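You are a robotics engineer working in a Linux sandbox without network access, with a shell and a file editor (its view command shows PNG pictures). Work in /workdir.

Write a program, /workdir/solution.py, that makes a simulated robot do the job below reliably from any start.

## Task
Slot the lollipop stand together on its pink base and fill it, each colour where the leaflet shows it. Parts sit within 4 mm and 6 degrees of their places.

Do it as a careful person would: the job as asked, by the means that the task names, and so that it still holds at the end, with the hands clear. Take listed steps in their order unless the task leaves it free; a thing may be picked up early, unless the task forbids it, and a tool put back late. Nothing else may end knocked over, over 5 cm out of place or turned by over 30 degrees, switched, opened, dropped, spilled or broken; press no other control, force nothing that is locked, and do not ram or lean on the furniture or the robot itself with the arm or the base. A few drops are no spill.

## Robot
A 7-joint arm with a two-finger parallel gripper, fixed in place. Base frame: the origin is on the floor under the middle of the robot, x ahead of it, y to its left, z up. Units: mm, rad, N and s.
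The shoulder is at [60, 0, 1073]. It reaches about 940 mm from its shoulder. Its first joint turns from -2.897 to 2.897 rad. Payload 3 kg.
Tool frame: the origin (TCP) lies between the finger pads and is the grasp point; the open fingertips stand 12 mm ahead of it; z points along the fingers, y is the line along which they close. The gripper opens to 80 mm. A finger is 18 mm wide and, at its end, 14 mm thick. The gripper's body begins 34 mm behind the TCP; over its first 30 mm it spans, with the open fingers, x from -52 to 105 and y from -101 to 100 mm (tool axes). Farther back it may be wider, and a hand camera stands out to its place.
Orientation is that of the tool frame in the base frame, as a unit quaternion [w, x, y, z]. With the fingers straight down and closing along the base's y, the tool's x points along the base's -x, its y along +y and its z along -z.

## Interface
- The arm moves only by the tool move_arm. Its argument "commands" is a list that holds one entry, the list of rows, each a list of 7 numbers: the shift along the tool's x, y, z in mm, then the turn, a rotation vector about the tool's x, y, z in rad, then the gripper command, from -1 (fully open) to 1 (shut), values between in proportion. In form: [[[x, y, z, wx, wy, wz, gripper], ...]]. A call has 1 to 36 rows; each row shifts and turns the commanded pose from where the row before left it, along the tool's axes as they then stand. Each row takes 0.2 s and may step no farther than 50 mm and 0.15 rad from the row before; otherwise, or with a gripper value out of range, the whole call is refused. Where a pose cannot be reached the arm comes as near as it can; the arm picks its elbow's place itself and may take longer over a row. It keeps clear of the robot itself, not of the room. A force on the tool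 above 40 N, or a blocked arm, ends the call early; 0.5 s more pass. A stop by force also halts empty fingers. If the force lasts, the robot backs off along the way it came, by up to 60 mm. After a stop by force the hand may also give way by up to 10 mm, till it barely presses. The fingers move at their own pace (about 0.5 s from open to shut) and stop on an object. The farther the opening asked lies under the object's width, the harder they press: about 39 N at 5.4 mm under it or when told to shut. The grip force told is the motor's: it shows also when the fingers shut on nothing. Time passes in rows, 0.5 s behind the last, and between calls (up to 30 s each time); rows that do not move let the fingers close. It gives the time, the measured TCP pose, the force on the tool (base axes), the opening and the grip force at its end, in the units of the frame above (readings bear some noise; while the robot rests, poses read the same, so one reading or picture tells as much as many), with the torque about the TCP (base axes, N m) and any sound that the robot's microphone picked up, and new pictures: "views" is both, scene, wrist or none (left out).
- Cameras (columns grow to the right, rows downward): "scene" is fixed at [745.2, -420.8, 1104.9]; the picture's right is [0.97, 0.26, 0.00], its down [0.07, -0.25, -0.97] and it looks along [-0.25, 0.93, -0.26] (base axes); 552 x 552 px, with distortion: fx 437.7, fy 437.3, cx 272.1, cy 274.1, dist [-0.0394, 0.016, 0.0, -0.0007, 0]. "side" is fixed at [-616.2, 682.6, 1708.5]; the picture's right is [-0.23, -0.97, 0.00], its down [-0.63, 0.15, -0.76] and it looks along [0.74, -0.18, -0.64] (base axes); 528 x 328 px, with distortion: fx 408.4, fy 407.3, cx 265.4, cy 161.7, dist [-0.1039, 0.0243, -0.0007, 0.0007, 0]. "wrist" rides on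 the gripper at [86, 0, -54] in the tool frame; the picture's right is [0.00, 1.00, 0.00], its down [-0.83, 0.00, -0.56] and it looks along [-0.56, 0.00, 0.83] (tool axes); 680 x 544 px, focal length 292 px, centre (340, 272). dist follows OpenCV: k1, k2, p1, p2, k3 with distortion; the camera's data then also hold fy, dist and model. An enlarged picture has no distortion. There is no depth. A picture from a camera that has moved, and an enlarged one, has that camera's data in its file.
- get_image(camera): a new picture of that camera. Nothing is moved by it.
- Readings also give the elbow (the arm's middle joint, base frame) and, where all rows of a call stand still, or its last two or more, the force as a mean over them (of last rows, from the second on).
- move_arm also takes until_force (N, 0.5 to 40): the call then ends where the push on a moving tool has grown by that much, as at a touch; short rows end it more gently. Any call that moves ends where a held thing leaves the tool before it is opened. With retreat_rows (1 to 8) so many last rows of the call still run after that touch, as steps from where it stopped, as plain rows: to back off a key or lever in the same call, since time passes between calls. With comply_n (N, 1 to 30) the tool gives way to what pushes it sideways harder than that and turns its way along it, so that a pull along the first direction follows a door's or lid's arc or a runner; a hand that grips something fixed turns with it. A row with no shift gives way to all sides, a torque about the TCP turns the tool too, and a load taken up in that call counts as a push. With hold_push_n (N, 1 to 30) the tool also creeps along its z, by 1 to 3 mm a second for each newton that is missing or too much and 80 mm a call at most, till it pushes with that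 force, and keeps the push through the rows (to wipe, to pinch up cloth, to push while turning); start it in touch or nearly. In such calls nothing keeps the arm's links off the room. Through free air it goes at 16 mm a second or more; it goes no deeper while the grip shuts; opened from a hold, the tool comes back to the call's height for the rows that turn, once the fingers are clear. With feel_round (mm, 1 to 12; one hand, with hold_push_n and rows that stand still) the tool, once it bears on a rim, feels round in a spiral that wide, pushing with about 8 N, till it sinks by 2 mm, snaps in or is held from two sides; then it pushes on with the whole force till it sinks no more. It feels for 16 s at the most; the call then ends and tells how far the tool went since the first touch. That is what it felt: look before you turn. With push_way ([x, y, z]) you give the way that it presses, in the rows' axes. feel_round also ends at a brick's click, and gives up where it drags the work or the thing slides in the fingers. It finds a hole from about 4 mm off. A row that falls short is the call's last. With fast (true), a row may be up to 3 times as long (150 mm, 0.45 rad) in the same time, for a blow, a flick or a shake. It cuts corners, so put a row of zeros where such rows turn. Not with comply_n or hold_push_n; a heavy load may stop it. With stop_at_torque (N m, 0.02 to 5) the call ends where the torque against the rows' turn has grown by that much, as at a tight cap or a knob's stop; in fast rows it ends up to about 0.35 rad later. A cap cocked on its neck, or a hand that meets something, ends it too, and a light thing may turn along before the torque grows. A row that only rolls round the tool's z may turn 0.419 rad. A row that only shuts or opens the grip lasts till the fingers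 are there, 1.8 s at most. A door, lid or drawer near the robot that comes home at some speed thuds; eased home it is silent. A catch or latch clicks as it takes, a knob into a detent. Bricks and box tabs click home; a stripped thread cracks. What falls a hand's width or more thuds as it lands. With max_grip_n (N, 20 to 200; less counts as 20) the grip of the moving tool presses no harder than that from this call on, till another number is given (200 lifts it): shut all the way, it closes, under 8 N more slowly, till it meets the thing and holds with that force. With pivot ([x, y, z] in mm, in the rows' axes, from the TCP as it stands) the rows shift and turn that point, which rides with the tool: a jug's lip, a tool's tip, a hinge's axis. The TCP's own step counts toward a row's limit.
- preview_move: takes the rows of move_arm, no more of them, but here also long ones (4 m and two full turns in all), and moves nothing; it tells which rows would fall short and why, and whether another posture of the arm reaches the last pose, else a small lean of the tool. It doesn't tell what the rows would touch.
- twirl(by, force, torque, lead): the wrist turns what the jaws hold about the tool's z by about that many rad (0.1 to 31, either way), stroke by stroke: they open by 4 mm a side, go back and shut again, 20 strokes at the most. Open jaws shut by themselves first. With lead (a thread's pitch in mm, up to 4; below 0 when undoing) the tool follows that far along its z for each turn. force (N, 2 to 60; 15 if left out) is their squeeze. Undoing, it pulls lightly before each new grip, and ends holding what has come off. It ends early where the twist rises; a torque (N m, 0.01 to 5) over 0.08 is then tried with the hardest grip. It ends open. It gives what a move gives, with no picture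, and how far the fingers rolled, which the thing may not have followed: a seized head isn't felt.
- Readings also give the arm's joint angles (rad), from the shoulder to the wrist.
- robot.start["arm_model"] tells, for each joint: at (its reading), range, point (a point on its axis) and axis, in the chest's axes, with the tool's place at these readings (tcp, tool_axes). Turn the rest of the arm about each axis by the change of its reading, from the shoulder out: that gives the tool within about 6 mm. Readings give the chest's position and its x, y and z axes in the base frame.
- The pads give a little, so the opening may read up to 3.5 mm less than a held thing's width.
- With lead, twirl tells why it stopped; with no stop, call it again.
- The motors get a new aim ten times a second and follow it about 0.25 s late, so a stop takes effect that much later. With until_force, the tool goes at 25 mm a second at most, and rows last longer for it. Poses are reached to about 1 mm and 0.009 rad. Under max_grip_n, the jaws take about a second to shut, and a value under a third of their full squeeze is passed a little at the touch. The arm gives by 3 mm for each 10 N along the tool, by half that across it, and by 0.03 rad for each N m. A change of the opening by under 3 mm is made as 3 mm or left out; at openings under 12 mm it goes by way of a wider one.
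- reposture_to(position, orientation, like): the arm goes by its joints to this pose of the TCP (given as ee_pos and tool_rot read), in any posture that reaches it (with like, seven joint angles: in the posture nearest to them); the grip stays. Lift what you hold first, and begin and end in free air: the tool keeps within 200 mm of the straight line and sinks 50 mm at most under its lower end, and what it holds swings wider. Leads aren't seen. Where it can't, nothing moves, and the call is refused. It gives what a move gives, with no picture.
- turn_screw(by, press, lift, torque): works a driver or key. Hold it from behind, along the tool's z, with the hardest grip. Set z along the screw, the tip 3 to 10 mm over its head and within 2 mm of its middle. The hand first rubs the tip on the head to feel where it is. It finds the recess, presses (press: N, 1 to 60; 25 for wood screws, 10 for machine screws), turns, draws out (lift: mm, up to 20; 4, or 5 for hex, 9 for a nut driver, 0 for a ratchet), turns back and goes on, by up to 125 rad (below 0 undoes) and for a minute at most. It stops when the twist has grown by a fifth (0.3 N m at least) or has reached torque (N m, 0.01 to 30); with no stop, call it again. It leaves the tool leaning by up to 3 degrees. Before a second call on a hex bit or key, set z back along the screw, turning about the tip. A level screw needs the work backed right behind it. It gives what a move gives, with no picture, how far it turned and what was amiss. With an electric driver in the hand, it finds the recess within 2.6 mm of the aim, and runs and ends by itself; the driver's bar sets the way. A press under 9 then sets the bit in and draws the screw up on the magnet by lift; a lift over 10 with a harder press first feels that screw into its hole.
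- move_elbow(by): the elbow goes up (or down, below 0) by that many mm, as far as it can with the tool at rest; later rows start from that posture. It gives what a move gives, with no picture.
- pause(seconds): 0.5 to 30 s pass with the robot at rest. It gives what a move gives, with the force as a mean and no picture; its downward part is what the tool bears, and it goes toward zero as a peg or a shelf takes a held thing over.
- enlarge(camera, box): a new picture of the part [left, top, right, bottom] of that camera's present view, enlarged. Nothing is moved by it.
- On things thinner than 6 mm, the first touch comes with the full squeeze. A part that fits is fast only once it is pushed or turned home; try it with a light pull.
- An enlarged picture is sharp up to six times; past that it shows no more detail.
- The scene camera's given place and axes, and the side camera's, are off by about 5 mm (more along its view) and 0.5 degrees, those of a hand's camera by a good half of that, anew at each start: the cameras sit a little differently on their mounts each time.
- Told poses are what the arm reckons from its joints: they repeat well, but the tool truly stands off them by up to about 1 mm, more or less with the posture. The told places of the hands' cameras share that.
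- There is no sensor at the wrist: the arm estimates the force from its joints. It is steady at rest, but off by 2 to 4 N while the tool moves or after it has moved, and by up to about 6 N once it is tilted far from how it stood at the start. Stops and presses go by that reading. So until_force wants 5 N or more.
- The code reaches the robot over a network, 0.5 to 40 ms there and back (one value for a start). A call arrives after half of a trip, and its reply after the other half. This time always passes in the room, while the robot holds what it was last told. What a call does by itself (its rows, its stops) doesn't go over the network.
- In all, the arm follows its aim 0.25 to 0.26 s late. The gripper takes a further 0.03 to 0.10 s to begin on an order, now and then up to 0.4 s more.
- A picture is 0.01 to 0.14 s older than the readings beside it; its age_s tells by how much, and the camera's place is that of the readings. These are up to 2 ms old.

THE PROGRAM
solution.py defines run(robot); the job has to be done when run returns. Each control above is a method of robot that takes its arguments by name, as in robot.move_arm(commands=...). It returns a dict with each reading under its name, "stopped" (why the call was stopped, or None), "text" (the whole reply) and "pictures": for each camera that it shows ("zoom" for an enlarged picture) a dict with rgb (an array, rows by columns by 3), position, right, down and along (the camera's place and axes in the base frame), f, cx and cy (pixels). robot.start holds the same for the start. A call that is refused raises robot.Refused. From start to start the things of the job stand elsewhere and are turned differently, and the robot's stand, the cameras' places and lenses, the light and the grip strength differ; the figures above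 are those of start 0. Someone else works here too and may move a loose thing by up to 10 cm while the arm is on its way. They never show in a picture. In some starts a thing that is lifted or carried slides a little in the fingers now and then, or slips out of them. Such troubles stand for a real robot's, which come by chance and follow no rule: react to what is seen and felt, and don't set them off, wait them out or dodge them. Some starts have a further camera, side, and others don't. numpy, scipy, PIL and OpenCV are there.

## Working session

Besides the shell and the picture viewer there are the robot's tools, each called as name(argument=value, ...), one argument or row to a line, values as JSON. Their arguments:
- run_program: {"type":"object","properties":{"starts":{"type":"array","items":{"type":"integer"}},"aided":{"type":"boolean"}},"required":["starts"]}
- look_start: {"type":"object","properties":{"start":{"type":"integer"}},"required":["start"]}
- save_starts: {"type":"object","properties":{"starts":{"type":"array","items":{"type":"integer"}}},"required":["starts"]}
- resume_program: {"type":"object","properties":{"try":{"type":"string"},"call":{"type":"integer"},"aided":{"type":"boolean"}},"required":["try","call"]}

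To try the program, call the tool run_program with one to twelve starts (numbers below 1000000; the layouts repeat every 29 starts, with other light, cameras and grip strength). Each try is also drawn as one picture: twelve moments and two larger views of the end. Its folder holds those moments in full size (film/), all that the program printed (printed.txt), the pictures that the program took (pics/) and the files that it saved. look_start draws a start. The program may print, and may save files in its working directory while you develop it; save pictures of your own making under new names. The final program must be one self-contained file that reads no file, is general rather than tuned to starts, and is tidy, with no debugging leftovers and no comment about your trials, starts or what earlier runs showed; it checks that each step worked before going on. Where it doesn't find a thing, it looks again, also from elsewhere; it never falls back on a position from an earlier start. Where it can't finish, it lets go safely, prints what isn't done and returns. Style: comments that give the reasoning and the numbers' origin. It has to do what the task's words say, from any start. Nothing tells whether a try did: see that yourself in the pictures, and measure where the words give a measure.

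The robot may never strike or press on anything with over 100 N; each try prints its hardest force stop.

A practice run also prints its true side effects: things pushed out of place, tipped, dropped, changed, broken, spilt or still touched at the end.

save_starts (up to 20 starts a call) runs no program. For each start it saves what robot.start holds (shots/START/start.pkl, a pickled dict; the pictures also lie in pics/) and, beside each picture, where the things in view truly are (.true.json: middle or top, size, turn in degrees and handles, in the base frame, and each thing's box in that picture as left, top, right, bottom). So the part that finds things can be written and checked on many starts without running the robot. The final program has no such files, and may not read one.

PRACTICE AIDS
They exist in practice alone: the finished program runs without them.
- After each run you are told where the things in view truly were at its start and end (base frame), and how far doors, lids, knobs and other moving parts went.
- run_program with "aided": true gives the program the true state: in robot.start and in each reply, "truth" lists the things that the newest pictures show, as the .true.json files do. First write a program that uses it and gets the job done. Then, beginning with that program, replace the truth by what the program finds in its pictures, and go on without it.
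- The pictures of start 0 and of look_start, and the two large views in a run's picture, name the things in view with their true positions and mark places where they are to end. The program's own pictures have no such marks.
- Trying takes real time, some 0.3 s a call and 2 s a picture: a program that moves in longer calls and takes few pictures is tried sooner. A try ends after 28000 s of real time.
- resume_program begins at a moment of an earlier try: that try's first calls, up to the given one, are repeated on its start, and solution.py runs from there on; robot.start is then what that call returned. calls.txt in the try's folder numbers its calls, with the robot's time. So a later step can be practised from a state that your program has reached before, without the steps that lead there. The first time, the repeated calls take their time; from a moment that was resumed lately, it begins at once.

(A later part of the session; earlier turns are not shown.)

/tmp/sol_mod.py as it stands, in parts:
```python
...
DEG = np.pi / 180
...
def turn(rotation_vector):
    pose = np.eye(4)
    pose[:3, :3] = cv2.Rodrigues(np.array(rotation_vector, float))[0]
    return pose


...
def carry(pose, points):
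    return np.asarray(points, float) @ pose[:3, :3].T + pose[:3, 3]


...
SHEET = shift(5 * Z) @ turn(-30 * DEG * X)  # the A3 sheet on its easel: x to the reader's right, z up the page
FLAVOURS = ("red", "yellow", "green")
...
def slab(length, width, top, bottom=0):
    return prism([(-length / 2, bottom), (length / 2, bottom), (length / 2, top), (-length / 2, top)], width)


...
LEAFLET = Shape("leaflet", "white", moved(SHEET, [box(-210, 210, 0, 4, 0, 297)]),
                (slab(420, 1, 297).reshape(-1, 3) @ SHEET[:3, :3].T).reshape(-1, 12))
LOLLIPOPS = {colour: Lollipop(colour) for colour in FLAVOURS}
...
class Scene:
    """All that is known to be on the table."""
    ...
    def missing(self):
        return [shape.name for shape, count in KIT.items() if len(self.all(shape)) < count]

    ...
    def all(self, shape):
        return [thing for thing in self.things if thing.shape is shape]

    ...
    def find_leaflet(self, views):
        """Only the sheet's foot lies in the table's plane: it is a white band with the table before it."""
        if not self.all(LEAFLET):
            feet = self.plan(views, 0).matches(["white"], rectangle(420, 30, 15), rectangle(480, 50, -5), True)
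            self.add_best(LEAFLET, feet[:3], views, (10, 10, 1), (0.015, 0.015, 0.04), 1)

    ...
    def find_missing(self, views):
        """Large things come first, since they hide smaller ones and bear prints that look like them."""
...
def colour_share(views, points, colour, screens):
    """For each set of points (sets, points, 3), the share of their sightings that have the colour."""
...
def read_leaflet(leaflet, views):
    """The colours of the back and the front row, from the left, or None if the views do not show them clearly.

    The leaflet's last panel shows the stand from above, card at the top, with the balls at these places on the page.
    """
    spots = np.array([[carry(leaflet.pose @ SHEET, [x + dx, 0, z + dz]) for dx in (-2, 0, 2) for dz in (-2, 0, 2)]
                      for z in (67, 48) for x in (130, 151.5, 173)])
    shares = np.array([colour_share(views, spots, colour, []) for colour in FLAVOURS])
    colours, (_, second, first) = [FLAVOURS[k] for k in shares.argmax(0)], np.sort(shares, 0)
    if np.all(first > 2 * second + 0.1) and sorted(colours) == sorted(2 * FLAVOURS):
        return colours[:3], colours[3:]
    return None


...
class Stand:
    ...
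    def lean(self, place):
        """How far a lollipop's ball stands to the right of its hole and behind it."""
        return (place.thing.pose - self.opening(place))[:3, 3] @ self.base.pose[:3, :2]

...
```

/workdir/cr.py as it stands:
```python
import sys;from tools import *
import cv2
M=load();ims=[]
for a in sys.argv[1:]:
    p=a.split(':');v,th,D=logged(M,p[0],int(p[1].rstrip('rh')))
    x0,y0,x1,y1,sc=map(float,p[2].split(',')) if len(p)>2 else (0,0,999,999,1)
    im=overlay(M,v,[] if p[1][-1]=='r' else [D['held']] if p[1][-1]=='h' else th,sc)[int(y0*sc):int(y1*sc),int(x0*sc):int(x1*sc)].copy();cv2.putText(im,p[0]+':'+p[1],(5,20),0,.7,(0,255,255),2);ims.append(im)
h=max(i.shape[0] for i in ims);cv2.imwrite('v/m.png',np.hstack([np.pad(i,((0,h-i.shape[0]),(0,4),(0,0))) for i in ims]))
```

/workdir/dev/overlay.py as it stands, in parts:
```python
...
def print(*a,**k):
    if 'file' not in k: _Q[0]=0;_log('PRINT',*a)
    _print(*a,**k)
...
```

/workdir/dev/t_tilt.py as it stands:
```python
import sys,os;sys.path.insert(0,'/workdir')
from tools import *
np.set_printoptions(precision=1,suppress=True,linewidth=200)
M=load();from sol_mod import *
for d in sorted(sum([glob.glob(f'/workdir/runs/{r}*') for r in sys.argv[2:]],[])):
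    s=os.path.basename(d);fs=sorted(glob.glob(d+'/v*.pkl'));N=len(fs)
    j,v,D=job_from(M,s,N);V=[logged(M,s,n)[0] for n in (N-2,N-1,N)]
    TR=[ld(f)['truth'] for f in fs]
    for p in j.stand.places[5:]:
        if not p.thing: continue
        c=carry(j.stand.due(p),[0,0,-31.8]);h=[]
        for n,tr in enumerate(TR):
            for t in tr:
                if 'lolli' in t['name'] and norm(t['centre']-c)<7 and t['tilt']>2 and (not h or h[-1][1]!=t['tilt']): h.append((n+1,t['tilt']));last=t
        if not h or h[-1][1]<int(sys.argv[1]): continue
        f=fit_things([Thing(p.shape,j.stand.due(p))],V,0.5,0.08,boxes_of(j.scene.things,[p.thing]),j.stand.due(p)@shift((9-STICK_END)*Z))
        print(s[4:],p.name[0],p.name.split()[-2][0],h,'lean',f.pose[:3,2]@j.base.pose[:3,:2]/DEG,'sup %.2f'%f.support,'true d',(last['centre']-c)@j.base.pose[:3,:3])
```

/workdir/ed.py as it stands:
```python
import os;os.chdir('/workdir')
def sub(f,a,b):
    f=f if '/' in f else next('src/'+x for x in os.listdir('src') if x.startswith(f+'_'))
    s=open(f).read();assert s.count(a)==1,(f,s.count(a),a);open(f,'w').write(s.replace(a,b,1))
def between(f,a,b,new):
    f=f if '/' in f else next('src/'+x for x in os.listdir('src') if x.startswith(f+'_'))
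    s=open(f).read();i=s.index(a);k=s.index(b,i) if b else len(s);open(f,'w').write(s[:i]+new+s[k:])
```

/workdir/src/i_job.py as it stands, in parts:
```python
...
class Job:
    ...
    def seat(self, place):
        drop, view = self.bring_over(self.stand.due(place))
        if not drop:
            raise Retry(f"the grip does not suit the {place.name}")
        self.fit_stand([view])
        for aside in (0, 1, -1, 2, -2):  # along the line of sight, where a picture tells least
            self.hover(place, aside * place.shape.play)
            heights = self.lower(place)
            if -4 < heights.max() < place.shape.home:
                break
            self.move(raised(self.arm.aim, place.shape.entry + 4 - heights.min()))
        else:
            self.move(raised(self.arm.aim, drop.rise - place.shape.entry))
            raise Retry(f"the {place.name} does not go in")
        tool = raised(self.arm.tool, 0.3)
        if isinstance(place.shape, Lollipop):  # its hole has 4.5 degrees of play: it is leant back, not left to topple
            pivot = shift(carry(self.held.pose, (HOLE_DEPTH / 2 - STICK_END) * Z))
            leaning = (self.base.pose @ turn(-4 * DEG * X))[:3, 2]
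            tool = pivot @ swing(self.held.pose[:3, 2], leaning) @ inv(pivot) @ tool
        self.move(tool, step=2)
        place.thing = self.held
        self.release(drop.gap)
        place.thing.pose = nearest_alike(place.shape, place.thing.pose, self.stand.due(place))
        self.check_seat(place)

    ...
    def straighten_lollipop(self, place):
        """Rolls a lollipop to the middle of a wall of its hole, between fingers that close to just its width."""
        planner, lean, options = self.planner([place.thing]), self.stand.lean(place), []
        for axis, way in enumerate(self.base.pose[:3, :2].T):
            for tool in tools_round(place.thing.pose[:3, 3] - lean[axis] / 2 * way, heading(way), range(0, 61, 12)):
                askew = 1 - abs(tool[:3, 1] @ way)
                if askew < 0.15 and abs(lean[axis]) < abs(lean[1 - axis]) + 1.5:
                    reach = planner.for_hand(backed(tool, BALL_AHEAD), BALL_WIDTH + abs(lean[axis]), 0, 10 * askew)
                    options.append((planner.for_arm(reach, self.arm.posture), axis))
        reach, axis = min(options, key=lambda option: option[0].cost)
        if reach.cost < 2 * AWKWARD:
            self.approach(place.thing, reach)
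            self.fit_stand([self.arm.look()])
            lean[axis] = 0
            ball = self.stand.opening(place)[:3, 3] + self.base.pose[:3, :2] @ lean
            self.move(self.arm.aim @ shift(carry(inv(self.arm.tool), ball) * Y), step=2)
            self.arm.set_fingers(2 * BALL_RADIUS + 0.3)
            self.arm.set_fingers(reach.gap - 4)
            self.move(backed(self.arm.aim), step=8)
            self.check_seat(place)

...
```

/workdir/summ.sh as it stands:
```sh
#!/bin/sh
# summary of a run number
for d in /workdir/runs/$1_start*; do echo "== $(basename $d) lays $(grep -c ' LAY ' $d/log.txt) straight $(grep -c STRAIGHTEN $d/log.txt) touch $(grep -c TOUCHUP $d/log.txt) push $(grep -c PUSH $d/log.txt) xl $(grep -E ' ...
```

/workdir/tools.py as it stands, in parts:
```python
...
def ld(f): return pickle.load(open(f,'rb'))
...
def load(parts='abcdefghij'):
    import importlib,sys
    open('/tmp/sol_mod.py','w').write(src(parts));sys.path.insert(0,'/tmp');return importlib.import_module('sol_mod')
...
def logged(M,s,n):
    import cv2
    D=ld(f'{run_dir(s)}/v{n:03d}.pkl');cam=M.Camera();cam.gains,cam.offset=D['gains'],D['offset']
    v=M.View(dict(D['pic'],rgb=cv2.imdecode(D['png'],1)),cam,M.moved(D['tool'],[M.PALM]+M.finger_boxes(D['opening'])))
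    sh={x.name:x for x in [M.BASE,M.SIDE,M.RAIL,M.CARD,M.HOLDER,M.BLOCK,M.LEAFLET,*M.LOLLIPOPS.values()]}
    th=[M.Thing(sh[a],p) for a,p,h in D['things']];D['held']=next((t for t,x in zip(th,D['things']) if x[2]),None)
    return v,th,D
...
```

```bash
cd /workdir && ./summ.sh 033; grep -h -A0 -E "TOUCHUP|TOUCHED" runs/033*/log.txt | cut -c1-100; cat runs/033_start75/log.txt runs/033_start57/log.txt | cut -c1-100; cat dev/t_survey.py; python3 cr.py 033_start75:12:0,0,680,480,0.8 033_start57:12:0,0,680,480,0.8
```

```text
== 033_start45 lays 2 straight 0 touch 0 push 1 xl 2 surveys 6  [ste 0, ste 0, dri 0, dri 0, hea 0, red 5, yel 5, gre 5, gre 5, red 5, yel 5,]
== 033_start51 lays 3 straight 0 touch 0 push 1 xl 0 surveys 3  [ste 0, ste 0, dri 0, dri 0, hea 0, red 5, yel 5, gre 5, gre 5, red 5, yel 5,]
== 033_start57 lays 0 straight 0 touch 0 push 0 xl 0 surveys 1  [ste 0, ste 0, hea 0,]
== 033_start67 lays 3 straight 1 touch 5 push 0 xl 0 surveys 1  [ste 0, ste 0, dri 0, dri 0, hea 0, red 5, yel 5, gre 5, gre 5, red 5, yel 5,]
== 033_start75 lays 0 straight 0 touch 0 push 0 xl 0 surveys 1  [ste 0, ste 0, hea 0,]
== 033_start91 lays 2 straight 0 touch 0 push 1 xl 0 surveys 3  [ste 0, ste 0, dri 0, dri 0, hea 0, red 5, yel 5, gre 5, gre 5, red 5, yel 5,]
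  492 c302 TOUCHUP yellow lollipop in the back rail [-3.9 -5.4] (6,)
--
  513 c317 TOUCHED [ 0.4 -4.9] (5,)
--
  550 c350 TOUCHUP red lollipop in the back rail [-3.4 -4.7] (6,)
--
  571 c365 TOUCHED [ 0.2 -5.7] (5,)
--
  658 c436 TOUCHUP green lollipop in the front rail [-5.7 -5.8] (7,)
--
  684 c454 TOUCHED [-1.9 -6.5] (5,)
--
  794 c541 TOUCHUP yellow lollipop in the back rail [-5.8 -5.8] (7,)
--
  818 c557 TOUCHED [-0.3 -6.4] (5,)
  818 c557 TOUCHUP green lollipop in the front rail [-5.9 -5.9] (7,)
--
  830 c569 TOUCHED [-1.1 -7.7] (5,)
   31 c24  found 15 missing [] cpu 24
   76 c37  PRINT Not finished: the leaflet could not be read.
   76 c37  END [('ste', 0), ('ste', 0), ('hea', 0)]
   76 c37  PRINT t 76.2 calls 37 pics 13 cpu 25
   34 c29  found 15 missing [] cpu 20
   76 c43  PRINT Not finished: the leaflet could not be read.
   76 c43  END [('ste', 0), ('ste', 0), ('hea', 0)]
   76 c43  PRINT t 76.4 calls 43 pics 13 cpu 20
import sys,time;sys.path.insert(0,'/workdir')
from tools import *
M=load('abcde');from sol_mod import *
np.set_printoptions(precision=2,suppress=True,linewidth=200)
ims=[]
_ab=M.fit_things;LOG=[]
def ft(th,*a,**k):
    f=_ab(th,*a,**k);LOG.append((th[0].shape.name,f));return f
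M.fit_things=ft
for f in sorted(glob.glob('runs/00*/survey.pkl')):
    S=ld(f);t0=time.time();cam=Camera();tools=[tool_pose(v) for v in S['views']];LOG.clear()
    mk=lambda:[View(v['pictures']['wrist'],cam,moved(T,[PALM]+finger_boxes(80))) for v,T in zip(S['views'],tools)]
    cam.gains=white_gains(mk(),tools);V=mk()
    c=meeting_point(base_rays(V))
    top=Plan(V,c,200,c[2]).matches(['pink'],rectangle(236,156),rectangle(276,196))[0]
    base=Thing(BASE,top@shift(-24*Z));fit=calibrate(cam,base,V);base.pose=fit.pose;fit=calibrate(cam,base,V);base.pose=fit.pose
    sc=Scene(base.pose[2,3],Plan(V,c,900,base.pose[2,3]).table_outline());sc.things.append(base)
    sc.find_missing(V)
    print(f,cam.gains,c[2].round(),'table',sc.table_height.round(1),cam.offset[:3,3],turn_of(cam.offset)*1e3,'sup %.2f'%fit.support,len(sc.things),'t %.1f'%(time.time()-t0))
    o=''
    for t in sc.things:
        c=carry(t.pose,{'base':[0,0,12],'side':[0,0,87.5],'rail':[0,0,11],'card':[0,0,46],'panel holder':[0,0,13],'drilled block':[0,0,14],'leaflet':[0,96,133]}.get(t.shape.name,[0,0,-31.5]))
        e=[norm(c-x['centre']) for x in S['truth'] if t.shape.name in x['name']]
        ff=[x for n,x in LOG if x.pose is t.pose]
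        o+=f" {t.shape.name[:4]} {min(e) if e else -1:.1f}"+(f"({ff[0].support:.2f},{ff[0].colour:.1f})" if ff else '')
    print('  ',o)
    pickle.dump(dict(gains=cam.gains,offset=cam.offset,h=sc.table_height,outline=sc.table_outline,things=[(t.shape.name,t.pose) for t in sc.things]),open(f.replace('survey.pkl','found.pkl'),'wb'))
    ims.append(overlay(M,V[2],sc.things))
montage(ims[:6],'v/m.png',3,.8)
```

View /workdir/v/m.png

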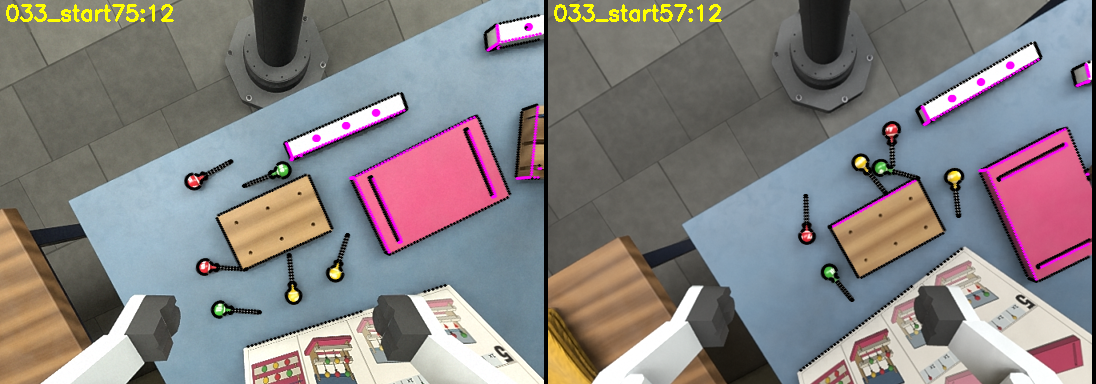

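```bash
cd /workdir && python3 - <<'E'
from ed import *
sub('c','''                (slab(420, 1, 297).reshape(-1, 3) @ SHEET[:3, :3].T).reshape(-1, 12))''','''                (slab(420, 1, 297).reshape(-1, 3) @ SHEET[:3, :3].T).reshape(-1, 12) + np.pad(SHEET[:3, 3], (0, 9)))''')
between('e','''    spots = np.array([[carry(leaflet.pose''','''    colours, (_, second''','''    spots = np.array([[[x + dx, 0, z + dz] for dx in (-2, 0, 2) for dz in (-2, 0, 2)]
                      for z in (67, 48) for x in (130, 151.5, 173)])
    grids = [carry(leaflet.pose @ SHEET, spots + [dx, 0, dz]) for dx in range(-6, 7, 3) for dz in range(-6, 7, 3)]
    shares = max((np.array([colour_share(views, grid, colour, []) for colour in FLAVOURS]) for grid in grids),
                 key=lambda shares: shares.max(0).sum())
''')
E
cat > dev/t_survey.py <<'E'
import sys,time,os,re;sys.path.insert(0,'/workdir')
from tools import *
from multiprocessing import Pool
M=load();from sol_mod import *
np.set_printoptions(precision=1,suppress=True,linewidth=200)
CEN={'base':[0,0,12],'side':[0,0,87.5],'rail':[0,0,11],'card':[0,0,46],'panel holder':[0,0,13],'drilled block':[0,0,14],'leaflet':[0,96,133]}
def one(d):
    s=os.path.basename(d);fs=sorted(glob.glob(d+'/v*.pkl'))
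    k=next((n for n,f in enumerate(fs) if ld(f)['things']),None)
    if k is None: return s+' none'
    v,th,D=logged(M,s,k+1);V=[];tr=[]
    for n in range(k-6,k+1):
        x,_,E=logged(M,s,n);x.camera.offset=v.camera.offset;V.append(x);tr+=E['truth']
    sc=Scene();sc.table_height,sc.table_outline,sc.things=D['h'],D['outline'],th[:1]
    if sys.argv[1]=='leaf': sc.find_leaflet(V)
    else: sc.find_missing(V)
    o=''
    for t in sc.things:
        e=[norm(carry(t.pose,CEN.get(t.shape.name,[0,0,-31.8]))-x['centre']) for x in tr if t.shape.name in x['name']]
        if e and min(e)>5: o+=f' {t.shape.name} {min(e):.0f}'
    rows=[read_leaflet(l,V) for l in sc.all(LEAFLET)]
    if rows!=[(['green','red','yellow'],['red','yellow','green'])]: o+=f' rows {rows}'
    if sys.argv[1]!='leaf' and len(sc.things)<15: o+=f' n {len(sc.things)} missing {sc.missing()}'
    return s+o if o else ''
ds=sorted(sum([glob.glob(f'/workdir/runs/{r}*') for r in sys.argv[2:]],[]))
with Pool(2) as p: print(len(ds),*filter(None,p.map(one,ds,1)),sep='\n')
E
OMP_NUM_THREADS=1 OPENBLAS_NUM_THREADS=1 python3 dev/t_survey.py leaf 025 026 027 032 033; python3 dev/t_tilt.py 3 033_start67; grep -B12 -m1 "TOUCHUP" runs/033_start67/log.txt | cut -c1-140
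```

```text
48
025_start9 rows []
026_start6 none
033_start67 rows []
start67 y b [(83, 6), (87, 5), (121, 6), (170, 7), (177, 5)] lean [-0.2 -4.5] sup 0.91 true d [ 0.2 -3.6  1.7]
start67 r b [(102, 6), (106, 5)] lean [-0.7 -4.9] sup 0.82 true d [ 0.  -3.4  1.8]
start67 g b [(121, 5)] lean [0.4 4.9] sup 0.75 true d [1.2 3.1 2. ]
start67 g f [(136, 7), (140, 5), (152, 6), (155, 7), (181, 5)] lean [-0.4 -4.5] sup 0.84 true d [-0.5 -3.2  1.6]
start67 y f [(155, 5)] lean [2.2 5.2] sup 0.80 true d [0.7 3.3 1.8]
start67 r f [(170, 5)] lean [0.4 5.6] sup 0.73 true d [0.5 3.6 1.9]
  478 c288     held yellow v 76 sup 0.67 first 0.94/2 slid [-0.7  0.2  0.2] [ 0.2 -0.1 -0.2] err [1.1 0.7 0.8] 0 op 25.4
  478 c288     stand v [74] share 0.99 n 336 d [1.3 0.3 0.8] l[ 0.9  0.  -0. ]t0 r[ 0.4 -0.4 -0. ]t0 f[0. 0. 0.]t0 b[ 0.3  0.5 -0.2]t0
  480 c292     held yellow v 79 sup 0.56 first 0.90/2 slid [ 0.5 -0.1 -0. ] [-0.1 -0.   0.1] err [0.7 0.8 1.5] 0 op 25.4
  480 c292     stand v [77] share 0.98 n 347 d [ 1.4 -0.   0.3] l[0. 0. 0.]t0 r[ 0.4 -0.2  0. ]t0 f[ 0.2 -0.2 -0.1]t0 b[0.1 0.5 0.1]t0
  481 c293   hover 0 [ 0.8 -0.1 21.4] F [-0.2  1.9 -0.5]
  485 c294    ! move_arm stopped in row 14: TOUCH {} [-0.9, 0.7, 0.3] 25.4
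  485 c297     held yellow v 82 sup 0.76 first 0.93/2 slid [-0.  -0.1  0.1] [ 0.  -0.3 -0. ] err [1.  0.7 1.2] 0 op 25.4
  485 c297     stand v [80] share 0.94 n 371 d [1.7 0.2 0.3] l[ 0.9  0.1 -0. ]t0 r[ 0.5  0.  -0. ]t0 f[ 0.  -0.1 -0. ]t0 b[0.3 0.5 0.3]t0
  485 c297   lower [ 0.6 -0.2  2.4] F [-0.   1.1  0.3]
  487 c298 RELEASE [0.5 0.9 0.7]
  492 c302     stand v [83] share 0.97 n 575 d [1.7 0.6 0.5] l[-0.1  0.1  0. ]t0 r[ 0.2 -0.2 -0. ]t0 f[ 0.3 -0.1 -0.2]t0 b[0.1 0.3 0. ]t0
  492 c302     fit yellow 1 v [83] sup 0.88 col 0.78 n 55 d [ 3.4 -6.1 -0.2] [4.5 2.2 0.1] err [1.8 0.3 1.4] 6
  492 c302 TOUCHUP yellow lollipop in the back rail [-3.9 -5.4] (6,)
```

```bash
cd /workdir && python3 - <<'E'
from ed import *
sub('i','''  # its hole has 4.5 degrees of play: it is leant back, not left to topple''','''  # it is leant back by most of its play, so as not to topple at random''')
sub('i','turn(-4 * DEG * X)','turn(-3.2 * DEG * X)')
sub('i','''            lean[axis] = 0
''','''            lean[axis] *= -0.15  # a little past the middle, since the tip stays behind in its corner
''')
E
grep -B7 -A1 "something is" runs/033_start91/log.txt | cut -c1-150; for d in runs/02[4-7]* runs/03[23]*; do awk -v d=$d '/ TAKE /{t=$0;h=""} / held /&&h==""{h=$1} /left the tool/{r=$8} /slipped out/{print d,$7,"first held fit",h,"slip",$1,"row",r;r=""}' $d/log.txt; done
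```

```text
  363 c224     fit green  1 v [59] sup 0.11 col 0.71 n 74 d [ 3.5 -1.9  0. ] [0.  0.  0.5] err [-10.9   6.9   1.2] 81
  363 c224     fit green  1 v [59] sup 0.11 col 0.67 n 74 d [0. 0. 0.] [ 0.1 -0.  -0. ] err [-10.9   6.9   1.2] 81
  363 c224     fit green  1 v [59] sup 0.07 col 0.67 n 74 d [ 4.8 -5.6  3. ] [ 1.8 -0.3  6. ] err [-8.7  2.5  3.9] 81
  363 c224     fit green  1 v [59] sup 0.96 col 0.98 n 74 d [ 6.4 -1.   0.8] [ 0.3 -0.1 11. ] err [-0.3  0.5  1.9] 81
  366 c226     fit green  1 v [60] sup 1.00 col 0.93 n 72 d [ 0.1 -0.4  0.5] [-0.7  0.3  0. ] err [-0.2  0.   2.6] 81
  366 c226     fit green  1 v [60] sup 1.00 col 0.93 n 72 d [-0.  -0.1  1.1] [-0.4  0.1 -0. ] err [-0.2  0.   2.4] 81
  368 c227    ! move_arm stopped in row 3: TOUCH {} [1.9, -0.9, 1.4] 40.2
  369 c228 PRINT Trying again: something is in the way to the green lollipop
  369 c228 LOOK AGAIN
runs/024_start5 red first held fit 68 slip 68 row 5:
runs/026_start16 red first held fit 354 slip 354 row 3:
runs/026_start16 red first held fit 717 slip 717 row 3:
runs/026_start16 side first held fit 796 slip 807 row 5:
runs/026_start17 red first held fit 486 slip 489 row 8:
runs/027_start1 rail first held fit 210 slip 210 row 7:
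runs/027_start2 red first held fit 404 slip 408 row 4:
runs/027_start22 rail first held fit 303 slip 304 row 6:
runs/027_start6 rail first held fit 228 slip 228 row 7:
runs/027_start6 yellow first held fit 642 slip 647 row 9:
runs/032_start16 red first held fit 696 slip 698 row 4:
runs/032_start28 green first held fit 889 slip 891 row 4:
runs/032_start30 green first held fit 73 slip 73 row 7:
runs/032_start41 green first held fit 403 slip 406 row 9:
runs/032_start41 green first held fit 492 slip 517 row 13:
runs/032_start52 green first held fit 195 slip 195 row 5:
runs/033_start45 yellow first held fit 96 slip 102 row 7:
runs/033_start45 rail first held fit 268 slip 268 row 7:
runs/033_start45 rail first held fit 314 slip 316 row 7:
runs/033_start45 red first held fit 559 slip 560 row 5:
runs/033_start51 yellow first held fit 138 slip 148 row 12:
```

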